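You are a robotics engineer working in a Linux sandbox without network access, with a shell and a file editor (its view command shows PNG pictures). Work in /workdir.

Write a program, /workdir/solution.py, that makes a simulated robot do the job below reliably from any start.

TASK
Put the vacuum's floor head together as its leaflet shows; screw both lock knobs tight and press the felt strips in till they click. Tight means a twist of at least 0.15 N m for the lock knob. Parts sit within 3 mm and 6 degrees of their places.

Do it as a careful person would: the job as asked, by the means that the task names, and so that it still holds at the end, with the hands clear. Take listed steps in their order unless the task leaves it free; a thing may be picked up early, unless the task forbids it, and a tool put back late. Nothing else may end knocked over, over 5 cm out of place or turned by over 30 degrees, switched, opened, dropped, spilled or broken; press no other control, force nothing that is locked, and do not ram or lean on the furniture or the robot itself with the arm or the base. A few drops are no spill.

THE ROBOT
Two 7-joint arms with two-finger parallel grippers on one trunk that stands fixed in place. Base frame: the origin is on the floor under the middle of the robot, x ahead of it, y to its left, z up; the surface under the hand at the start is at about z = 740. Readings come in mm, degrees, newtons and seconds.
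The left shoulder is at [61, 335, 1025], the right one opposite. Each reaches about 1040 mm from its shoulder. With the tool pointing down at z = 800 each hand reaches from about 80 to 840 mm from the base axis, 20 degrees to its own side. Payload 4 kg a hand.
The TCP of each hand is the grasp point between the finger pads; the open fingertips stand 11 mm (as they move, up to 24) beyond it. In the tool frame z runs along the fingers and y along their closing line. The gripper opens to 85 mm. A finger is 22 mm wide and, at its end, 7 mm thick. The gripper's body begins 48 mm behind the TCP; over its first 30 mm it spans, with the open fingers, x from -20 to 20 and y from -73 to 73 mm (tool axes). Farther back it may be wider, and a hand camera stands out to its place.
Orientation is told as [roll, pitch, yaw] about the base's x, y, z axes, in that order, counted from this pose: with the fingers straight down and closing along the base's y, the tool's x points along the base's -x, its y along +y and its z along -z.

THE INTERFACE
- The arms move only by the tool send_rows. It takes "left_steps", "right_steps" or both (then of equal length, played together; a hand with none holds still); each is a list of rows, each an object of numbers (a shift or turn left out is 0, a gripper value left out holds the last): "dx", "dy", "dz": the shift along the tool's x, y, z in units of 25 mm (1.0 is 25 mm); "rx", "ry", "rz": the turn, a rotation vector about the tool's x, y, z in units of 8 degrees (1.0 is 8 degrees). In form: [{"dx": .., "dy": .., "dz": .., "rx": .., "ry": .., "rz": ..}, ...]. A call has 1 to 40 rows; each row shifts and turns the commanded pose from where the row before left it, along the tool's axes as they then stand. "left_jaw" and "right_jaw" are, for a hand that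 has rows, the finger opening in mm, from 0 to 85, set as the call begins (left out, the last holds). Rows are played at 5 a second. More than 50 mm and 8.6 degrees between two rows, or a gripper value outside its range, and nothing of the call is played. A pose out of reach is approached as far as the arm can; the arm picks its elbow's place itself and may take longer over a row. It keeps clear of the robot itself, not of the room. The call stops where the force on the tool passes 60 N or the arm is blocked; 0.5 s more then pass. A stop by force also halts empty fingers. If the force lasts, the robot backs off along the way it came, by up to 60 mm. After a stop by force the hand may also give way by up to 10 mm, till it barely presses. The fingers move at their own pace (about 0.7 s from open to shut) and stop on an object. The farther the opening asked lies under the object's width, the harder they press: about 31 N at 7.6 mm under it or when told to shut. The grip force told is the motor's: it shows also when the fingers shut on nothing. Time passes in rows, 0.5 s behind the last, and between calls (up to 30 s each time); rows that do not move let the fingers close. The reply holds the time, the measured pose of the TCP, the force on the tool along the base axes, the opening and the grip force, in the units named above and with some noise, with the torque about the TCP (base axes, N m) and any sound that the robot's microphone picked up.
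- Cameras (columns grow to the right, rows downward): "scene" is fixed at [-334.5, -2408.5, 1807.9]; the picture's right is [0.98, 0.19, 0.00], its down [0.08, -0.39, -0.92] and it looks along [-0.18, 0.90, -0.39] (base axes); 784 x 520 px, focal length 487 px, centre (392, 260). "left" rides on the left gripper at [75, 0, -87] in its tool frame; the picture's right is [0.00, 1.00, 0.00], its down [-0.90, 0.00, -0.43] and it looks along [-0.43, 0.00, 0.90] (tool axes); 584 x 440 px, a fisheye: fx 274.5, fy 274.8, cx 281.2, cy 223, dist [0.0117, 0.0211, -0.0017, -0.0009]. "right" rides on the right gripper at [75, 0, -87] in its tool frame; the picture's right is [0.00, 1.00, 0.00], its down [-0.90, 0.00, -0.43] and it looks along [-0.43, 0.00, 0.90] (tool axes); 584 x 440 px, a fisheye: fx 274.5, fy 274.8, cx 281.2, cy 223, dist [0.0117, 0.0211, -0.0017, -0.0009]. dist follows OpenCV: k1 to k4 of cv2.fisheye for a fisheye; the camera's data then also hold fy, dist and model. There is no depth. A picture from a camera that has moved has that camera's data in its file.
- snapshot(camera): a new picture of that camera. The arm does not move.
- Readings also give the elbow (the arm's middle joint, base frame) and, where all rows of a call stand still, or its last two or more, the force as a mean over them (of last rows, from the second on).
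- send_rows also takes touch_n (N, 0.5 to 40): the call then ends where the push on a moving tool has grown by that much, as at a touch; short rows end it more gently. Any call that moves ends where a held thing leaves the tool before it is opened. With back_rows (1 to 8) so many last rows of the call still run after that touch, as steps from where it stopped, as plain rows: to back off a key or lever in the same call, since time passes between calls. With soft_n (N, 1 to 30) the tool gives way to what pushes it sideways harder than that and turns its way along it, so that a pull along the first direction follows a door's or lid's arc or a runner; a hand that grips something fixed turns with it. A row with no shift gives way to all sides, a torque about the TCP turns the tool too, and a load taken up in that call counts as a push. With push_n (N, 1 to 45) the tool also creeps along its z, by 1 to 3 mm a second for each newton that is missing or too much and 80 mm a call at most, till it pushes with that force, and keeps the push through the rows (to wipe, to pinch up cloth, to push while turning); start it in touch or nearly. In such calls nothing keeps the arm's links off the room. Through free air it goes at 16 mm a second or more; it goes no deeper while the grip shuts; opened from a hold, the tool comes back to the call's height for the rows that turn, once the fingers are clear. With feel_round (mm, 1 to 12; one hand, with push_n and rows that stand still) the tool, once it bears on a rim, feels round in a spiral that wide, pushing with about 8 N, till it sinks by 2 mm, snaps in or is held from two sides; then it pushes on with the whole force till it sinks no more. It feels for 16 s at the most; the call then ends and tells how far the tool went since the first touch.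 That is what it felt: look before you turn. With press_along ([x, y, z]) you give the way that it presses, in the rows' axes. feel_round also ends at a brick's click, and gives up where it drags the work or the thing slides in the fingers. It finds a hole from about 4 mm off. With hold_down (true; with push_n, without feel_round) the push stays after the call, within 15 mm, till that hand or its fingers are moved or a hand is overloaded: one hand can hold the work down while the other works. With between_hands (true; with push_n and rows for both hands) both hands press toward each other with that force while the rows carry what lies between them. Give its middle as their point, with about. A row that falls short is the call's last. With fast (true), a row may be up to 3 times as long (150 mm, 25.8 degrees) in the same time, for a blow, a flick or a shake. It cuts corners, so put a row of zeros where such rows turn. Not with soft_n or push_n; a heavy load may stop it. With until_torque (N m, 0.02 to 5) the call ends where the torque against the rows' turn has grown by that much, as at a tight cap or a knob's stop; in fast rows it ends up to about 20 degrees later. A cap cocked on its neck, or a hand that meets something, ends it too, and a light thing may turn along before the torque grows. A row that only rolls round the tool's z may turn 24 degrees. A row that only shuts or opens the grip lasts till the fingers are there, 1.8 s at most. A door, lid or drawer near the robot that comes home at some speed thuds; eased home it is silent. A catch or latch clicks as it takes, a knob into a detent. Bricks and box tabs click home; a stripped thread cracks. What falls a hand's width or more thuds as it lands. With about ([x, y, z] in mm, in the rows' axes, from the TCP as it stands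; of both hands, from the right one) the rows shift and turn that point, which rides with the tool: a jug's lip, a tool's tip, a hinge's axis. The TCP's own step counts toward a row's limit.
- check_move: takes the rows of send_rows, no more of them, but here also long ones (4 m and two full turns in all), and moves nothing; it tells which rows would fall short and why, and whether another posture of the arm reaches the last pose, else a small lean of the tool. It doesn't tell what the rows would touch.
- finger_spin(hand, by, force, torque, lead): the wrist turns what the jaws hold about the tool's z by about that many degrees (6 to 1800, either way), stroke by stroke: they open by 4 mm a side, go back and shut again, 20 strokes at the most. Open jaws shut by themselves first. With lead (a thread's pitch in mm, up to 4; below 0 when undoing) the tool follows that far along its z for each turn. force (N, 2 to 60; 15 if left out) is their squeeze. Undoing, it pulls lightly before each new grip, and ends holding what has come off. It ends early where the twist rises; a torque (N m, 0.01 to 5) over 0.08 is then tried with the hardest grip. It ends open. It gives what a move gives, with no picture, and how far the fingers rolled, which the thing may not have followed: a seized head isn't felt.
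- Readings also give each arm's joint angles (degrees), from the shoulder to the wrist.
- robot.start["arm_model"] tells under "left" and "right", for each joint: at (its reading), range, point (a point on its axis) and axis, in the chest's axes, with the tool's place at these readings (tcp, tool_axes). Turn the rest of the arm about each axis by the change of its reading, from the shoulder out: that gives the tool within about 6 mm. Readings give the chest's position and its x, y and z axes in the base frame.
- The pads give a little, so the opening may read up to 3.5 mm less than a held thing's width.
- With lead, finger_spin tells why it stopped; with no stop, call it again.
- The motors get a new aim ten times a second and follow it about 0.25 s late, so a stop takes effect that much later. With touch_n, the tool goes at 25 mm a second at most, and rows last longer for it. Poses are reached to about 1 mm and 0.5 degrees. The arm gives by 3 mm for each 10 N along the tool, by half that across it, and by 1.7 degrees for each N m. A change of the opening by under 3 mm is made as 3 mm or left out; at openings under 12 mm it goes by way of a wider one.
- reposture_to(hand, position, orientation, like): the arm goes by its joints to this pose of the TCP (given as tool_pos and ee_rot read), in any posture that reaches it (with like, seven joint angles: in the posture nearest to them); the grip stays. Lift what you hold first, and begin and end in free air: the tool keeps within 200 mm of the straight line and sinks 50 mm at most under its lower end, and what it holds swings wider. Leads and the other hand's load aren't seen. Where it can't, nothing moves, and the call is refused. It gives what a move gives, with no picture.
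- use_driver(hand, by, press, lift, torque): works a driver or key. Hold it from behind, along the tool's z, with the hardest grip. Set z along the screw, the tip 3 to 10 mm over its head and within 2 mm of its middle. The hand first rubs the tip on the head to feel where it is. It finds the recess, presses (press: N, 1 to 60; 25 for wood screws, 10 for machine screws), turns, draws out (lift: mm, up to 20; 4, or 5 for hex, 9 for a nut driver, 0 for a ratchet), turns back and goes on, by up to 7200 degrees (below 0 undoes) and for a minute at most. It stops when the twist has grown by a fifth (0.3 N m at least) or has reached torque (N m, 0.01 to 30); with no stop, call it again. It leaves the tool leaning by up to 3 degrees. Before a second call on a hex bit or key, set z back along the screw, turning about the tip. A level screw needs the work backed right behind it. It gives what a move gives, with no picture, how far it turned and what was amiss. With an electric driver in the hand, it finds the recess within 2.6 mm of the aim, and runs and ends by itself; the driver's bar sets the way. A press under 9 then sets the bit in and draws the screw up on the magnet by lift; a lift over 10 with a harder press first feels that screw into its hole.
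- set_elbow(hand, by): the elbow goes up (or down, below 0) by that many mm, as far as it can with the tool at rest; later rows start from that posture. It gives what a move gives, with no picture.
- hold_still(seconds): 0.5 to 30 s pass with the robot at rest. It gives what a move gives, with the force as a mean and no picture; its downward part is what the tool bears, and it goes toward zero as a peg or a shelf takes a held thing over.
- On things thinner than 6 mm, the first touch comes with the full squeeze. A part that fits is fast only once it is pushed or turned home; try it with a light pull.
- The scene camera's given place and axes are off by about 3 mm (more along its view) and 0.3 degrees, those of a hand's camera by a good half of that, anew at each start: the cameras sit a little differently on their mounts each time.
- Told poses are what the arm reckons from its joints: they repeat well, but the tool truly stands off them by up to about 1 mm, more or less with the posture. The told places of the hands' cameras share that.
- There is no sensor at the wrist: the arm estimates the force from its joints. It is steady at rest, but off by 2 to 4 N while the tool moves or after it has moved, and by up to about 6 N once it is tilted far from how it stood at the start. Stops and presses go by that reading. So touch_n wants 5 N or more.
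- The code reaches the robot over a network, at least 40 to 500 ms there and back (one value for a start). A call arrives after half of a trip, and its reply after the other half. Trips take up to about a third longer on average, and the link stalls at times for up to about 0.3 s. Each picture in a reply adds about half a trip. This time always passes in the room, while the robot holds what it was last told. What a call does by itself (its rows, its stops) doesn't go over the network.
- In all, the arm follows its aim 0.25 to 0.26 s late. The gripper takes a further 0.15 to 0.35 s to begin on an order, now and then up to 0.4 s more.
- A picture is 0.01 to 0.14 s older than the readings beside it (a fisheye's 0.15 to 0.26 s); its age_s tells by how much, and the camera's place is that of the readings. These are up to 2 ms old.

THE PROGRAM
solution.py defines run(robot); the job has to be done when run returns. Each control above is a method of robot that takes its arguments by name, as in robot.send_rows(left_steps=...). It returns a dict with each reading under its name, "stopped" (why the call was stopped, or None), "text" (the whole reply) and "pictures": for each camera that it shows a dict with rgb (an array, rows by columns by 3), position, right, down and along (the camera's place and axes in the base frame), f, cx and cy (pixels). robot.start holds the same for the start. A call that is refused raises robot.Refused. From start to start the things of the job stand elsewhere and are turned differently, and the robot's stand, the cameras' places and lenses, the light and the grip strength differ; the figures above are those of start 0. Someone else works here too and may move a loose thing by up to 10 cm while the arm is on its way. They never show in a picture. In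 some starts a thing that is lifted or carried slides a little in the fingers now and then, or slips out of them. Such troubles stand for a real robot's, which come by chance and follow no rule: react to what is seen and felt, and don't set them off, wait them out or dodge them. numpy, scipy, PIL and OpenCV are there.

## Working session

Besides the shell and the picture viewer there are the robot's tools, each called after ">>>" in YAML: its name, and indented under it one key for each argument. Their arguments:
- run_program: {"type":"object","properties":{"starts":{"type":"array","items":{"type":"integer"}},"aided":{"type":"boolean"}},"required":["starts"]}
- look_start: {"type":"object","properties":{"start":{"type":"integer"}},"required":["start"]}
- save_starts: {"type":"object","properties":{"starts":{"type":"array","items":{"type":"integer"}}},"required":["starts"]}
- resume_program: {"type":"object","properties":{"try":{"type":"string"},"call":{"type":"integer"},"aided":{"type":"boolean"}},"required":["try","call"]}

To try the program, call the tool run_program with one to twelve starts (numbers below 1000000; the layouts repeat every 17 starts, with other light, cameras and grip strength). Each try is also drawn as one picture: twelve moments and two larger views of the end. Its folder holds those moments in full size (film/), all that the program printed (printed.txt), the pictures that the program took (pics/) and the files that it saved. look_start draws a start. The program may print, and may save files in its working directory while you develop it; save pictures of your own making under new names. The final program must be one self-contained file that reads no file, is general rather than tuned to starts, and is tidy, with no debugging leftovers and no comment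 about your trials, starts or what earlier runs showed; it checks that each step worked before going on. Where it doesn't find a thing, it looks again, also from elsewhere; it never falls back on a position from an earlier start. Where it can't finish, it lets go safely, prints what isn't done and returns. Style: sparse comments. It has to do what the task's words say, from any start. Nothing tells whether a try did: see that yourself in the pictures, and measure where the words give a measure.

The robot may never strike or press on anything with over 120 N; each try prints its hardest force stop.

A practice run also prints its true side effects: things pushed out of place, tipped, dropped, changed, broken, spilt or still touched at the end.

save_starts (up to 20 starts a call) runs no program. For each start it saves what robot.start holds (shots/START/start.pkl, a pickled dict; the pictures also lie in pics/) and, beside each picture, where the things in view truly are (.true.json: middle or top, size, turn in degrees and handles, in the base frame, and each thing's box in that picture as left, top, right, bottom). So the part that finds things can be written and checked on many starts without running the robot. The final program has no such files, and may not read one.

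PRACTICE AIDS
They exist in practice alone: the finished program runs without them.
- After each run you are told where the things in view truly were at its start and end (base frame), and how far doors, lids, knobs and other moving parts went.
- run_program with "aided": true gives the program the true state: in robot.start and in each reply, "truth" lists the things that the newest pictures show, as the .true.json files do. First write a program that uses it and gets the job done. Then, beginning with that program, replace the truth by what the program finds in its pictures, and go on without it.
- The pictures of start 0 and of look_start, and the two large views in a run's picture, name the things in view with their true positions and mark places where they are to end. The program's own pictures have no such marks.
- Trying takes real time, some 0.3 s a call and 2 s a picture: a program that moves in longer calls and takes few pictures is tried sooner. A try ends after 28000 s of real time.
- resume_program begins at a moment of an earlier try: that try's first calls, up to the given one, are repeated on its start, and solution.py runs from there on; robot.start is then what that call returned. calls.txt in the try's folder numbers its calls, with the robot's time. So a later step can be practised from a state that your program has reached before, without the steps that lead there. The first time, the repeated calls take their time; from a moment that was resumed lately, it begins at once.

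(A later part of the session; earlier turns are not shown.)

```bash
cd /workdir/dev; cat src/40_find.py src/50_arm.py
```

```text
# Finding things

EDGE_WORTH = 12


def twists(vs):
    poses = np.tile(np.eye(4), (len(vs), 1, 1))
    poses[:, :3, :3], poses[:, :3, 3] = Rotation.from_rotvec(vs[:, 3:], degrees=True).as_matrix(), vs[:, :3]
    return poses


class Evidence:
    """The colour maps of a shape round a place, with what other bodies hide there blanked out."""

    def __init__(self, shape, place, views, others, board=None, reach=15):
        self.shape, self.others, self.views, self.maps = shape, others, [], []
        self.names, self.index = np.unique(shape.skin_sample[3], return_inverse=True)
        for view in views:
            uv = np.dstack(np.meshgrid(*(np.arange(0, n, 2) for n in view.open.shape[::-1])))
            sight = place - view.eye
            rays = view.coarse_rays @ view.pose[:3, :3].T
            near = (rays @ unit(sight) > np.cos(np.arctan((shape.radius + reach) / norm(sight))))
            near &= view.open[::2, ::2] > 0
            if near.sum() < 20:
                continue
            near[near] = ~view.hidden(view.at_height(uv[near], place[2]), others)
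            if board is not None:
                near[near] = apply(inv(board), view.at_height(uv[near], board[2, 3] + TABLE.hi[2]))[:, 0] > TABLE.lo[0]
            near = cv2.erode(cv2.resize(near.astype(np.uint8), view.open.shape[::-1]), np.ones((2, 2)))
            self.views.append(view)
            self.maps.append(np.array([view.odds(name) * near for name in self.names]))

    def match(self, poses):
        """For each pose: a score from colours and edges, the share of right colours, and the area in view."""
        points, normals, areas, _, seen = self.shape.skin_sample
        creases, ways, lengths = self.shape.edge_sample
        world = np.float32(apply(poses, np.vstack([points, creases, creases + ways])))
        colour, edges, whole = np.zeros(len(poses)), np.zeros(len(poses)), np.full(len(poses), 1e-6)
        for view, maps in zip(self.views, self.maps):
            eye = np.einsum('nij,ni->nj', poses[:, :3, :3], view.eye - poses[:, :3, 3])
            side = ((eye - self.shape.middle) @ DIRECTIONS.T).argmax(1)
            sight = np.float32(eye[:, None] - points)
            weight = np.maximum((sight * normals).sum(2), 0) / norm(sight, axis=2) ** 3 * areas * seen[side]
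            weight *= view.focal[0] ** 2
            on_skin, on_edge, ahead = np.split(view.project(world), [len(points), len(points) + len(creases)], 1)
            values = maps[(self.index, *view.pixels(on_skin))]
            colour += (weight * values).sum(1)
            whole += (weight * (values != 0)).sum(1)
            way = (ahead - on_edge) @ np.array([1, -1j], np.complex64)
            along = (view.grain[view.pixels(on_edge)] * way * way).real / (np.abs(way) + 1e-6)
            edges += ((along - 0.25 * np.abs(way)) * lengths[side]).sum(1)
        return colour + EDGE_WORTH * edges, colour / whole, whole

    def middle(self, place):
        """Where the rays through the middle of the colour patch meet."""
        guess = place
        for _ in range(4):
            matrix = np.diag([1e-3, 1e-3, 0.15])
            vector = matrix @ guess
            for view, maps in zip(self.views, self.maps):
                rows, columns = np.nonzero(maps[list(self.names).index(self.shape.solids[0].colour)] > 0.3)
                rays = view.rays(np.c_[columns, rows])
                rays = rays[norm(np.cross(rays, place - view.eye), axis=1) < self.shape.radius]
                if len(rays) > 10:
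                    across = np.eye(3) - np.outer(*[unit(rays.mean(0))] * 2)
                    matrix, vector = matrix + across, vector + across @ view.eye
            place = np.linalg.solve(matrix, vector)
        return place

    def sift(self, pose, slack, about=None, rounds=7):
        """Improves the pose by drawing poses round it and keeping the best."""
        about = shift(*apply(pose, self.shape.middle)) if about is None else about
        rng, mean, root = np.random.default_rng(0), np.zeros(6), np.diag(np.array(slack, float))
        for _ in range(rounds):
            vs = mean + rng.standard_normal((70, 6)) @ root.T
            score, _, whole = self.match(about @ twists(vs) @ inv(about) @ pose)
            best = vs[np.argsort(0.002 * whole.mean() * ((vs / slack) ** 2).sum(1) - score)[:12]]
            root = np.linalg.cholesky(0.7 * (best - mean).T @ (best - mean) / 12 + 0.15 * root @ root.T)
            mean = best.mean(0)
        return about @ twist(mean) @ inv(about) @ pose


Finding = namedtuple('Finding', 'pose colour edges score')


def finding(evidence, pose, slack, about=None):
    """Refines a pose by colours, then by edges."""
    about = shift(*apply(pose, evidence.shape.middle)) if about is None else about
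    pose, support = fit(Body(evidence.shape, pose), evidence.views, evidence.others, slack, (2, 1.4, 1, 0.8, 0.8),
                        about, evidence.sift(pose, slack, about))
    (score,), (colour,), _ = evidence.match(pose[None])
    return Finding(pose, colour, support, score)


def search(shape, place, views, others, board, floor):
    """The best pose of a thing that lies near the place, whichever way up. floor gives the height under points."""
    middle = Evidence(shape, place, views, others, board).middle(place)
    evidence = Evidence(shape, middle, views, others, board)
    found = []
    for ups, flat, count in [([up], True, 3) for up in np.vstack([np.eye(3), 1e-4 - np.eye(3)])] + [
            (DIRECTIONS[:30], False, 8), (DIRECTIONS[30::2], False, 6)]:
        poses = np.array([shift(*centre) @ turn(Z, yaw) @ swing(up, Z) @ shift(*-shape.middle)
                          for up in ups for yaw in range(0, 360, 15) for centre in (middle, place)[:1 + flat]])
        if flat:
            poses[:, 2, 3] += floor(place) - apply(poses, shape.skin)[:, :, 2].min(1)
        slack = (4, 4, 0.6, 0.3, 0.3, 10) if flat else (4, 4, 4, 12, 12, 12)
        tried = []
        for k in np.argsort(-evidence.match(poses)[0]):
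            if all(np.hypot(*apart(shape, poses[k], other) * (4, 1)) > 28 for other in tried):
                tried.append(poses[k])
                found.append((finding(evidence, poses[k], slack), flat))
                if len(tried) == count:
                    break
    most = max(max(f.score for f, _ in found), 1)

    def merit(f, flat):
        skin = apply(f.pose, shape.skin)
        afloat = abs((floor(skin) - skin[:, 2]).max())
        return (0.7 * f.score / most + 1.2 * f.edges + 0.04 * flat + 0.08 * (upright(shape, f.pose)[2, 2] > 0.55)
                - 0.02 * min(max(afloat - 2, 0), 8))

    best = max(found, key=lambda entry: merit(*entry))[0]
    return refine(evidence, best.pose)


def refine(evidence, pose):
    """Fits a thing anew near a known pose; what is nearly level is taken to lie level."""
    shape = evidence.shape
    pose = upright(shape, pose)
    up = max(np.vstack([np.eye(3), -np.eye(3)]) @ pose[:3, :3].T, key=lambda way: way[2])
    if angle(up, Z) < 7:
        middle = shift(*apply(pose, shape.middle))
        found = finding(evidence, middle @ swing(up, Z) @ inv(middle) @ pose, (2, 2, 0.5, 0.2, 0.2, 4))
    else:
        found = finding(evidence, pose, (2, 2, 2, 5, 5, 5))
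    return found._replace(pose=upright(shape, found.pose))


def best_views(place, views, count):
    """Near views of a place, from different sides."""
    views, chosen = [v for v in views if v.shows(place + 12 * np.vstack([np.eye(3), -np.eye(3)])).all()], []
    while views and len(chosen) < count:
        chosen.append(min(views, key=lambda v: norm(v.eye - place) * (1 + angle(v.eye - place, Z) ** 2 / 6000) * (
            1 + sum(max(0, 1 - angle(v.eye - place, c.eye - place) / 25) for c in chosen))))
        views.remove(chosen[-1])
    return chosen


def twins(shape):
    """The turns that leave a shape looking the same, besides spinning a round one."""
    half_turns = {MOTOR: [Y], BLOCK: [Z], FELT: [Z], KNOB: [X], IDLER: [Z], ROLLER: [Z], WHEEL: [Z]}.get(shape, [])
    return [np.eye(4)] + [shift(*shape.middle) @ turn(axis, 180) @ shift(*-shape.middle) for axis in half_turns]


SPIN_AXIS = {KNOB: Z, IDLER: Y, ROLLER: Y, WHEEL: Y, BRUSH: Y}


def nearest_twin(shape, pose, other):
    """The pose that looks the same and is turned least from the other one."""
    poses = [pose @ twin for twin in twins(shape)]
    if shape in SPIN_AXIS:
        axis = SPIN_AXIS[shape]
        poses = [frame((swing(other[:3, :3] @ axis, p[:3, :3] @ axis) @ other)[:3, :3], p[:3, 3]) for p in poses]
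    return max(poses, key=lambda p: np.trace(p[:3, :3].T @ other[:3, :3]))


def upright(shape, pose):
    pose = max((pose @ twin for twin in twins(shape)), key=lambda p: p[2, 2] + 1e-3 * p[1, 1])
    if SPIN_AXIS.get(shape) is Y:
        pose = nearest_twin(shape, pose, turn(Z, heading(pose[:3, 1]) - 90))
    return pose


def apart(shape, a, b):
    """Distance and angle between two poses of a shape."""
    a = nearest_twin(shape, a, b)
    return np.array([norm(apply(a, shape.middle) - apply(b, shape.middle)), norm(untwist(inv(a) @ b)[3:])])


def spots(shape, views, others, grid, count):
    """The places on a level grid where the pictures agree most on a patch of the shape's colours."""
    points, total, seen = grid.reshape(-1, 3), 0, 0.7
    for view in views:
        open_ = view.shows(points) & (norm(points - view.eye, axis=1) < 430)
        open_[open_] = ~view.hidden(points[open_], others)
        odds = view.odds('bright' if shape in (MOTOR, BLOCK) else shape.solids[0].colour)
        total = total + open_ * (odds[view.pixels(view.project(points))] + 1) / 2
        seen = seen + open_
    share = (total / seen).reshape(grid.shape[:2]).astype(np.float32)
    cell = norm(grid[0, 1] - grid[0, 0])
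    patch = cv2.GaussianBlur(share, (0, 0), 5 / cell) - cv2.GaussianBlur(share, (0, 0), shape.radius / cell)
    peaks = np.argwhere((patch == cv2.dilate(patch, np.ones((7, 7)))) & (patch > 0.06))
    return [grid[i, j] for i, j in sorted(peaks, key=lambda p: -patch[tuple(p)])[:count]]


# The arms

STILL = {'dx': 0.0}
KNOB_PITCH = 1.0
MOST_LAG = np.array([2, 2, 1.5, 0.7, 0.7, 0.7])


class Arm:
    def __init__(self, robot, side):
        self.robot, self.side = robot, side
        self.out = 1 if side == 'left' else -1
        start = robot.start
        model = start['arm_model'][side]
        joints = np.array(model['point']) @ np.array(start['chest axes']) + start['chest position']
        self.shoulder = joints[1]
        self.upper, self.fore = norm(joints[3] - joints[1]), norm(joints[5] - joints[3])
        self.hand = norm(np.subtract(model['tcp'], model['point'][5]))
        self.mount, self.offset, self.clicked = np.eye(4), np.zeros(3), False
        self.wood = wood_tint(start['pictures'][side]['rgb'])
        self.read(start)
        self.aim, self.lag = self.pose, np.zeros(6)
        self.camera = inv(self.pose) @ camera_pose(start['pictures'][side])
        self.first_view = self.view(start)

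    def read(self, reply):
        self.reply = reply
        roll, pitch, yaw = reply[self.side + '_ee_rot']
        position = reply[self.side + '_tool_pos'] + self.offset
        self.pose = shift(*position) @ turn(Z, yaw) @ turn(Y, pitch) @ turn(X, roll) @ DOWN
        self.gap = reply[self.side + '_finger_gap']
        self.squeeze = reply[self.side + '_finger_force']
        self.force = np.array(reply[self.side + '_ft_force'], float)
        self.torque = np.array(reply[self.side + '_ft_torque'], float)
        self.last_joint = reply[self.side + '_joint angles'][6]
        self.clicked |= re.search('heard:.*(snap|click)', reply['text']) is not None
        return reply

    def wrist(self, tools):
        """Stretch of the arm (1 is straight), bend and roll of the wrist, with the elbow up."""
        line = tools[..., :3, 3] - self.hand * tools[..., :3, 2] - self.shoulder
        length = norm(line, axis=-1, keepdims=True).clip(150, self.upper + self.fore - 0.01)
        way = unit(line)
        up = unit(Z - way * way[..., 2:])
        along = (self.upper ** 2 - self.fore ** 2 + length ** 2) / (2 * length)
        rise = np.sqrt(np.maximum(self.upper ** 2 - along ** 2, 0))
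        elbow = along * way + rise * unit(up + 0.2 * self.out * np.cross(up, way))
        forearm = np.einsum('...i,...ij->...j', unit(line - elbow), tools[..., :3, :3])
        return norm(line, axis=-1) / (self.upper + self.fore), angle(forearm, Z), -heading(forearm.T)

    def strain(self, tools):
        """Grows toward the limits of the arm; below 1 the pose is within them."""
        stretch, bend, roll = self.wrist(tools)
        ahead = tools[..., 0, 3] - self.hand * np.maximum(tools[..., 0, 2], 0)
        return np.max([(stretch - 0.89) / 0.1, (0.52 - stretch) / 0.15, (bend - 92) / 18, (35 - bend) / 22,
                       (abs(roll) - 125) / 38, (270 - ahead) / 130], axis=0).clip(0)

    def eased(self, tool):
        """The pose, leaning toward the shoulder as much as it takes to reach it."""
        axis = unit(np.cross(tool[:3, 3] - self.shoulder, Z))
        for lean in range(0, 40, 3):
            leaning = turned(tool, turn(axis, lean))
            if self.wrist(leaning)[0] < 0.985:
                break
        return leaning

    def send(self, rows, jaw=None, **options):
        if jaw is not None:
            options[self.side + '_jaw'] = float(np.clip(jaw, 0, 85))
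        return self.read(self.robot.send_rows(**{self.side + '_steps': rows}, **options))

    def play(self, poses, jaw=None, **options):
        """Runs through the poses, a row each. Returns why it stopped early, if it did."""
        for first in range(0, len(poses), 40):
            chain = [self.aim] + poses[first:first + 40]
            steps = [untwist(inv(a) @ b) / (25, 25, 25, 8, 8, 8) for a, b in zip(chain, chain[1:])]
            reply = self.send([dict(zip(('dx', 'dy', 'dz', 'rx', 'ry', 'rz'), map(float, s))) for s in steps],
                              jaw, **options)
            self.aim = chain[-1]
            if reply['stopped']:
                way = unit(chain[-1][:3, 3] - chain[0][:3, 3])
                self.aim = shift(*way * (way @ (self.pose - self.aim)[:3, 3])) @ self.aim
            miss = untwist(inv(self.aim) @ self.pose)
            if norm(miss[:3]) > 4 or norm(miss[3:]) > 2.5 or 'measured one' in (reply['stopped'] or ''):
                self.aim = self.pose
            if reply['stopped']:
                return reply['stopped']
        return None

    @staticmethod
    def between(a, b, step):
        """Poses along the straight line from a to b."""
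        offset, rotation = b[:3, 3] - a[:3, 3], untwist(b @ inv(a))[3:]
        n = int(np.ceil(max(norm(offset) / step, norm(rotation) / 8, 1e-3)))
        return [shift(*offset * k / n) @ turned(a, turn(rotation, k / n)) for k in range(1, n + 1)]

    def move(self, goal, step=20, jaw=None, **options):
        return self.play(self.between(self.aim, goal, step), jaw, **options)

    def route(self, a, b, step):
        """Poses from a to b, rolling the way round that the last joint allows."""
        (yaw_a, lean_a), (yaw_b, lean_b) = yaw_and_lean(a), yaw_and_lean(b)
        roll = self.wrist(a)[2]
        roll += 360 * round((self.out * self.last_joint - roll) / 360)

        def poses(by):
            n = int(np.ceil(max(norm(b[:3, 3] - a[:3, 3]) / step, np.hypot(by, norm(lean_b - lean_a)) / 7.5, 1)))
            return [tool_pose(a[:3, 3] + (b - a)[:3, 3] * t, yaw_a + by * t, lean_a + (lean_b - lean_a) * t)
                    for t in np.arange(1, n + 1) / n]

        def final_roll(path):
            return abs(np.unwrap([roll] + [self.wrist(p)[2] for p in path], period=360)[-1])

        return min((poses(wrap(yaw_b - yaw_a) + k) for k in (0, -360, 360)), key=final_roll)

    def travel(self, goal, height, jaw=None, step=35):
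        """Up to the height, across and down to the goal."""
        over = [self.eased(shift(z=max(0, height - p[2, 3])) @ p) for p in (self.aim, goal)]
        if norm((goal - self.aim)[:2, 3]) < 3 and norm(untwist(inv(goal) @ self.aim)[3:]) < 3:
            path = self.between(self.aim, goal, 20)
        else:
            path = (self.between(self.aim, over[0], 25) + self.route(*over, step) + self.between(over[1], goal, 20))
        stopped = self.play(path + [goal], jaw)
        miss = untwist(inv(goal) @ self.pose)
        if not stopped and (norm(miss[:3]) > 4 or norm(miss[3:]) > 2.5):
            self.reposture(over[1])
            stopped = self.move(goal)
            miss = untwist(inv(goal) @ self.pose)
        if stopped or norm(miss[:3]) > 4 or norm(miss[3:]) > 2.5:
            raise Trouble(f'the {self.side} hand did not get there: {stopped or "out of reach"}')
        self.lag = np.zeros(6)

    def reposture(self, goal):
        roll, pitch, yaw = Rotation.from_matrix((goal @ DOWN)[:3, :3]).as_euler('xyz', degrees=True)
        try:
            self.read(self.robot.reposture_to(hand=self.side, position=(goal[:3, 3] - self.offset).tolist(),
                                              orientation=[float(roll), float(pitch), float(yaw)]))
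        except self.robot.Refused as refusal:
            raise Trouble(f'the {self.side} hand cannot get there: {refusal}') from None
        self.aim = self.pose

    def jaws(self, opening):
        self.send([STILL] * 5, opening)

    def view(self, reply):
        picture = reply['pictures'][self.side]
        told = shift(*self.offset) @ camera_pose(picture)
        return View(picture, told, told @ inv(self.camera), self.gap, self.mount, self.wood)

    def holds(self, width, askew=False):
        return -3.5 < self.gap - width < (9 if askew else 2) and self.squeeze > 5

    def spin(self, degrees, torque):
        self.read(self.robot.finger_spin(hand=self.side, by=degrees, torque=torque,
                                         lead=KNOB_PITCH if degrees > 0 else -KNOB_PITCH))
        self.aim = self.pose
        return self.reply['fingers rolled'], self.reply['stopped'] or ''

    def look(self, rest=1.0):
        self.read(self.robot.hold_still(seconds=rest))
        return self.view(self.robot.snapshot(camera=self.side))

    def close_in(self, poses, step=8, **options):
        """Goes through the poses one by one, making up at each for the miss at the last."""
        for pose in poses:
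            stopped = self.move(pose @ twist(self.lag), step, **options)
            if stopped:
                return stopped
            self.lag = np.clip(self.lag + 0.7 * untwist(inv(self.pose) @ pose), -MOST_LAG, MOST_LAG)
        return None

    def viewpoint(self, target, roll, distance, slant=20, lean=(0, 0)):
        """A pose from which the camera sees the target, with about this roll of the wrist."""
        spot = self.camera[:3, 3] + distance * np.array([-np.sin(np.radians(slant)), 0, np.cos(np.radians(slant))])
        outward = target - self.shoulder
        tool = tool_pose(target, heading(outward) + 180 - roll) @ turn(X, lean[0]) @ turn(Y, lean[1])
        axis = unit(np.cross(outward, Z))
        poses = [turned(tool, turn(axis, extra)) @ shift(*-spot) for extra in (0, 5, -5, 10, -10, 16, -16, 22, 28, 35)]
        return next((p for p in poses if self.strain(p) < 0.9), min(poses, key=self.strain))
```

```bash
cd /workdir/dev; cat src/60_grips.py; cat e_log.py
```

```text
# Grips

Grip = namedtuple('Grip', 'axis width point depth cost feel', defaults=[0])
GRIPS = {
    THROAT: [Grip(Y, 37.8, (10, 0, 22), 5, 0), Grip(Z, 34.8, (12, 0, 17.4), 5, 0.5)],
    MOTOR: [Grip(X, 25.4, (0, 0, 11), 3, 0), Grip(Z, 19.6, (0, 0, 10), 4, 0.5)],
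    BLOCK: [Grip(X, 22, (0, y, 31), 3.5, 0) for y in (-2.5, -0.5, 0.5, 2.5)] + [
        Grip(X, 22, (0, 0, 21), 3, 0.2), Grip(Y, 12, (0, 0, 21), 5, 0.2)],
    IDLER: [Grip(Y, 5.8, (-6, 0, 0), -4.8, 0, 1.2), Grip(X, 23.5, (0, 0, 0), 3, 0.5)],
    BRUSH: [Grip(X, 34, (0, 0, 0), 7, 0)],
    WHEEL: [Grip(Y, 13.8, (0, 0, 0), -8, 0), Grip(X, 47.6, (0, 0, 0), 4, 0.5)],
    ROLLER: [Grip(Y, 19.8, (0, 0, 0), -4.5, 0, 1.6), Grip(X, 19.6, (0, 0, 0), 4, 0.5)],
    PLATE: [Grip(X, 7.6, (17, 0, 9), 4, 0)],
    KNOB: [Grip(X, 25.4, (0, 0, 6.5), 4, 0)],
    FELT: [Grip(X, 11.7, (0, 0, 6), 3, 0), Grip(Y, 59.7, (0, 0, 4.7), 3, 0.5), Grip(Z, 9.5, (0, 0, 4.7), 3, 0.5)],
}
Hold = namedtuple('Hold', 'tool width cost feel')
Plan = namedtuple('Plan', 'arm hold opening pick target')


@lru_cache(maxsize=None)
def holds(shape):
    """The ways to hold a shape: poses of the tool in the shape's frame."""
    found = []
    for grip, lean, short in itertools.product(
            GRIPS[shape], [0, 5, -5, 10, -10, 16, -16, 23, -23] + list(range(30, 331, 15)), (0, 1.5, 3, 4.5, 6)):
        if lean and grip.axis is SPIN_AXIS.get(shape):
            continue
        along = apply(turn(grip.axis, lean), X if grip.axis is Z else -Z)
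        tip = tip_depth(grip.width)
        tool = frame(np.c_[np.cross(grip.axis, along), grip.axis, along], grip.point + (grip.depth - short - tip) * along)
        skin = apply(inv(tool), shape.skin)
        pressed = ((abs(skin[:, 0]) < 11) & (skin[:, 2] < tip) & (abs(shape.normals @ grip.axis) > 0.85)
                   & (abs(abs(skin[:, 1]) - grip.width / 2) < (5 if shape is BRUSH else 1.5)))
        area = shape.areas[pressed].sum() / 2
        if area > 25 and gripper(round(grip.width + 3)).distance(apply(inv(tool), shape.surface)).min() > 0.8:
            cost = grip.cost + 0.12 * short + 20 / area
            found += [Hold(tool @ turn(Z, flip), grip.width, cost, grip.feel) for flip in (0, 180)]
    return found


def variants(shape, pose):
    """The poses in which a shape looks the same as in this one, and a small cost for each."""
    spins = range(0, 360, 15) if shape in SPIN_AXIS else [0]
    options = [(pose @ twin @ turn(SPIN_AXIS.get(shape, Z), spin), (k > 0) + (spin > 0))
               for k, twin in enumerate(twins(shape)[:1 if shape in (KNOB, MOTOR) else 2]) for spin in spins]
    return np.array([p for p, _ in options]), np.array([c for _, c in options]) * (0.6 if SPIN_AXIS.get(shape) is Y else 0)


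def tilt(tools):
    return angle(tools[..., :3, 2], -Z)


def clearance(tool, gap, bodies):
    """How near the hand comes to any of the bodies, in mm, up to 10."""
    hand, least = gripper(round(gap)), 10
    for shape, pose in bodies:
        relative = inv(tool) @ pose
        if hand.distance(apply(relative, [shape.middle]))[0] < shape.radius + least:
            points = apply(relative, shape.surface)
            points = points[((points > hand.lo - least) & (points < hand.hi + least)).all(1)]
            least = min(least, shape.distance(apply(inv(relative), hand.corners)).min(),
                        hand.distance(points).min(initial=10))
    return least


def crowding(room):
    return np.inf if room < 0.6 else 1.5 / room


def best_plan(arm_costs, body, targets, target_costs, others, failed, steepest, skews=(0,)):
    """The best way to take a thing and set it down at one of the targets, unlike the failed plans; or None."""
    shape = body.shape
    sources, source_costs = variants(shape, body.pose)

    def ranked(arm, tools, costs):
        strain, steep = arm.strain(tools), tilt(tools)
        costs = np.where((strain < 1) & (steep < steepest), costs + 1.5 * strain ** 2 + steep / 25 + (steep / 40) ** 2, np.inf)
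        return [(costs[k], tools[k], k) for k in np.argsort(costs)[:6] if costs[k] < np.inf]

    options = []
    for hold in holds(shape):
        tip = shift(z=tip_depth(hold.width) - 5)
        picks = np.concatenate([sources @ hold.tool @ tip @ turn(X, skew) @ inv(tip) for skew in skews])
        pick_costs = np.concatenate([source_costs + (skew / 12) ** 2 for skew in skews])
        if tilt(picks).min() < steepest and tilt(targets @ hold.tool).min() < steepest:
            for arm, arm_cost in arm_costs.items():
                again = sum((picks[:, :3, :3] * old.pick[:3, :3]).sum((1, 2)) > 2.9 for old in failed if old.arm is arm)
                ends = ranked(arm, picks, pick_costs + arm_cost + again), ranked(arm, targets @ hold.tool, target_costs)
                if all(ends):
                    options.append((hold.cost + ends[0][0][0] + ends[1][0][0], arm, hold, *ends))
    best, least = None, np.inf
    for bound, arm, hold, picks, places in sorted(options, key=lambda option: option[0])[:150]:
        if bound + 0.6 > least:
            break
        pick_cost, opening, pick = min(
            ((cost + crowding(min(clearance(tool, hold.width + extra, others),
                                  clearance(tool, hold.width + extra, [body]) + 1)), hold.width + extra, tool)
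             for cost, tool, _ in picks[:3] for extra in ((6,) if hold.feel else (6, 10, 16, 24))),
            key=lambda entry: entry[0])
        if hold.cost + pick_cost + places[0][0] < least:
            place_cost, k = min((cost + crowding(clearance(tool, hold.width + 4, others)), k) for cost, tool, k in places)
            if hold.cost + pick_cost + place_cost < least:
                best, least = Plan(arm, hold, opening, pick, targets[k]), hold.cost + pick_cost + place_cost
    return best


import pickle as _pk, time as _time, os as _os, traceback as _tb
_LOG = open('log.txt', 'w')
class _S: truth = []; t = 0; calls = 0; shots = []; t0 = _time.time(); job = None; last = None
def _truth_of(name, pose, shape):
    ts = [t for t in _S.truth if t['name'] == name]
    if not ts: return '(no truth)'
    c = apply(pose, {SHELL: (41, 0, 27), PLATE: (27, 0, 6), ROLLER: (0, 0, 0), WHEEL: (0, 0, 0), IDLER: (0, 0, 0), BRUSH: (0, 0, 0)}.get(shape, shape.middle))
    t = min(ts, key=lambda t: norm(c - t['centre']))
    yaw = heading(pose[:3, 1]) - 90 if SPIN_AXIS.get(shape) is Y else yaw_of(pose)
    return 'err%s dyaw %.1f tilt %.0f/%s true%s' % (c - t['centre'], (yaw - t['yaw'] - 90 + 90) % 180 - 90, angle(pose[:3, 2], Z), t['tilt'], [int(v) for v in t['centre']])
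def note(*a):
    np.set_printoptions(precision=2, suppress=True, linewidth=200)
    part = [x for x in a if isinstance(x, Part)]
    def f(x):
        if isinstance(x, (float, np.floating)): return '%.2f' % x
        if isinstance(x, tuple): return '(' + ' '.join(f(y) for y in x) + ')'
        if isinstance(x, Part): return x.name
        if isinstance(x, np.ndarray) and x.shape == (4, 4):
            name, shape = (part[0].name, part[0].shape) if part else ('floor head shell', SHELL)
            return '@%s y%.1f ' % (np.round(x[:3, 3], 1), yaw_of(x)) + (_truth_of(name, x, shape) if a[0] not in ('stand up',) else '')
        if isinstance(x, str) and x.startswith('stopped in'): return x[:60]
        return str(x)
    print('#%d t%.0f' % (_S.calls, _S.t), *map(f, a), file=_LOG, flush=True)
def checkpoint(job, step, seat):
    state = dict(shell=job.shell, board=job.board, working=job.working and job.working.side, step=STEPS.index(step), seat=[k for k, s in enumerate(step.seats) if s is seat][0],
                 parts=[{k: v for k, v in vars(p).items() if k not in ('step', 'shape', 'failed')} for p in job.parts],
                 arms=[{k: v for k, v in vars(a).items() if k not in ('robot', 'first_view', 'reply')} for a in job.arms])
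    _pk.dump(state, open('state_%03d.pkl' % _S.calls, 'wb'))
    note('==== GO', step.name, 'real %.0f' % (_time.time() - _S.t0))
class _Spy:
    def __init__(self, robot): self._r = robot; self.start = robot.start; self.Refused = robot.Refused
    def __getattr__(self, name):
        fn = getattr(self._r, name)
        def call(**k):
            r = fn(**k); _S.calls += 1; _S.t = r.get('t', _S.t); _S.last = r
            if name == 'snapshot': _S.truth = r.get('truth') or []
            extra = [l for l in r['text'].split('\n') if l and not l.startswith(('left', 'right', 'chest', 't:', 'stopped in'))] if name != 'snapshot' else []
            if extra: note('   reply', name, extra)
            if name != 'snapshot' and r.get('stopped') and 'as much as was asked' not in r['stopped']: note('   stop', ' ' + r['stopped'])
            return r
        return call
_look = Arm.look
def _logged_look(self, *a):
    v = _look(self, *a); pic = dict(_S.last['pictures'][self.side]); pic.pop('rgb')
    _S.shots.append(dict(call=_S.calls, pic=pic, told=v.told, tool=v.tool, gap=v.gap, mount=self.mount, wood=self.wood, side=self.side, truth=_S.truth,
        shell=_S.job.shell, board=_S.job.board, parts=[(p.name, p.pose, p.held, p.seat) for p in _S.job.parts]))
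    return v
Arm.look = _logged_look
_TRACE = open('trace.txt', 'w')
_play = Arm.play
def _logged_play(self, poses, jaw=None, **o):
    r = _play(self, poses, jaw, **o); np.set_printoptions(precision=2, suppress=True, linewidth=250)
    print('#%d' % _S.calls, self.side, len(poses), 'to', poses[-1][:3, 3], 'aim', (self.aim - poses[-1])[:3, 3], 'at', (self.pose - poses[-1])[:3, 3], untwist(self.pose @ inv(poses[-1]))[3:],
          'lag', self.lag[:3], 'F', self.force, 'q', self.reply[self.side + '_joint angles'], 'STOP' if r else '', file=_TRACE, flush=True)
    return r
Arm.play = _logged_play
_mh = Job.measure_held
def _logged_mh(part, view, *a):
    ts = [np.array(t['centre'], float) for t in _S.truth if t['name'] == part.name]
    if ts: note('true in hand', apply(inv(view.tool), min(ts, key=lambda c: norm(c - view.tool[:3, 3]))))
    return _mh(part, view, *a)
Job.measure_held = staticmethod(_logged_mh)
_init = Job.__init__
def _logged_init(self, robot): _init(self, robot); _S.job = self
Job.__init__ = _logged_init
_run = run
def run(robot):
    try: _main(_Spy(robot))
    except Exception: note(_tb.format_exc()); print(_tb.format_exc()[-600:])
    finally: _pk.dump(_S.shots, open('shots.pkl', 'wb')); note('END real %.0f' % (_time.time() - _S.t0))
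_main = _run
```

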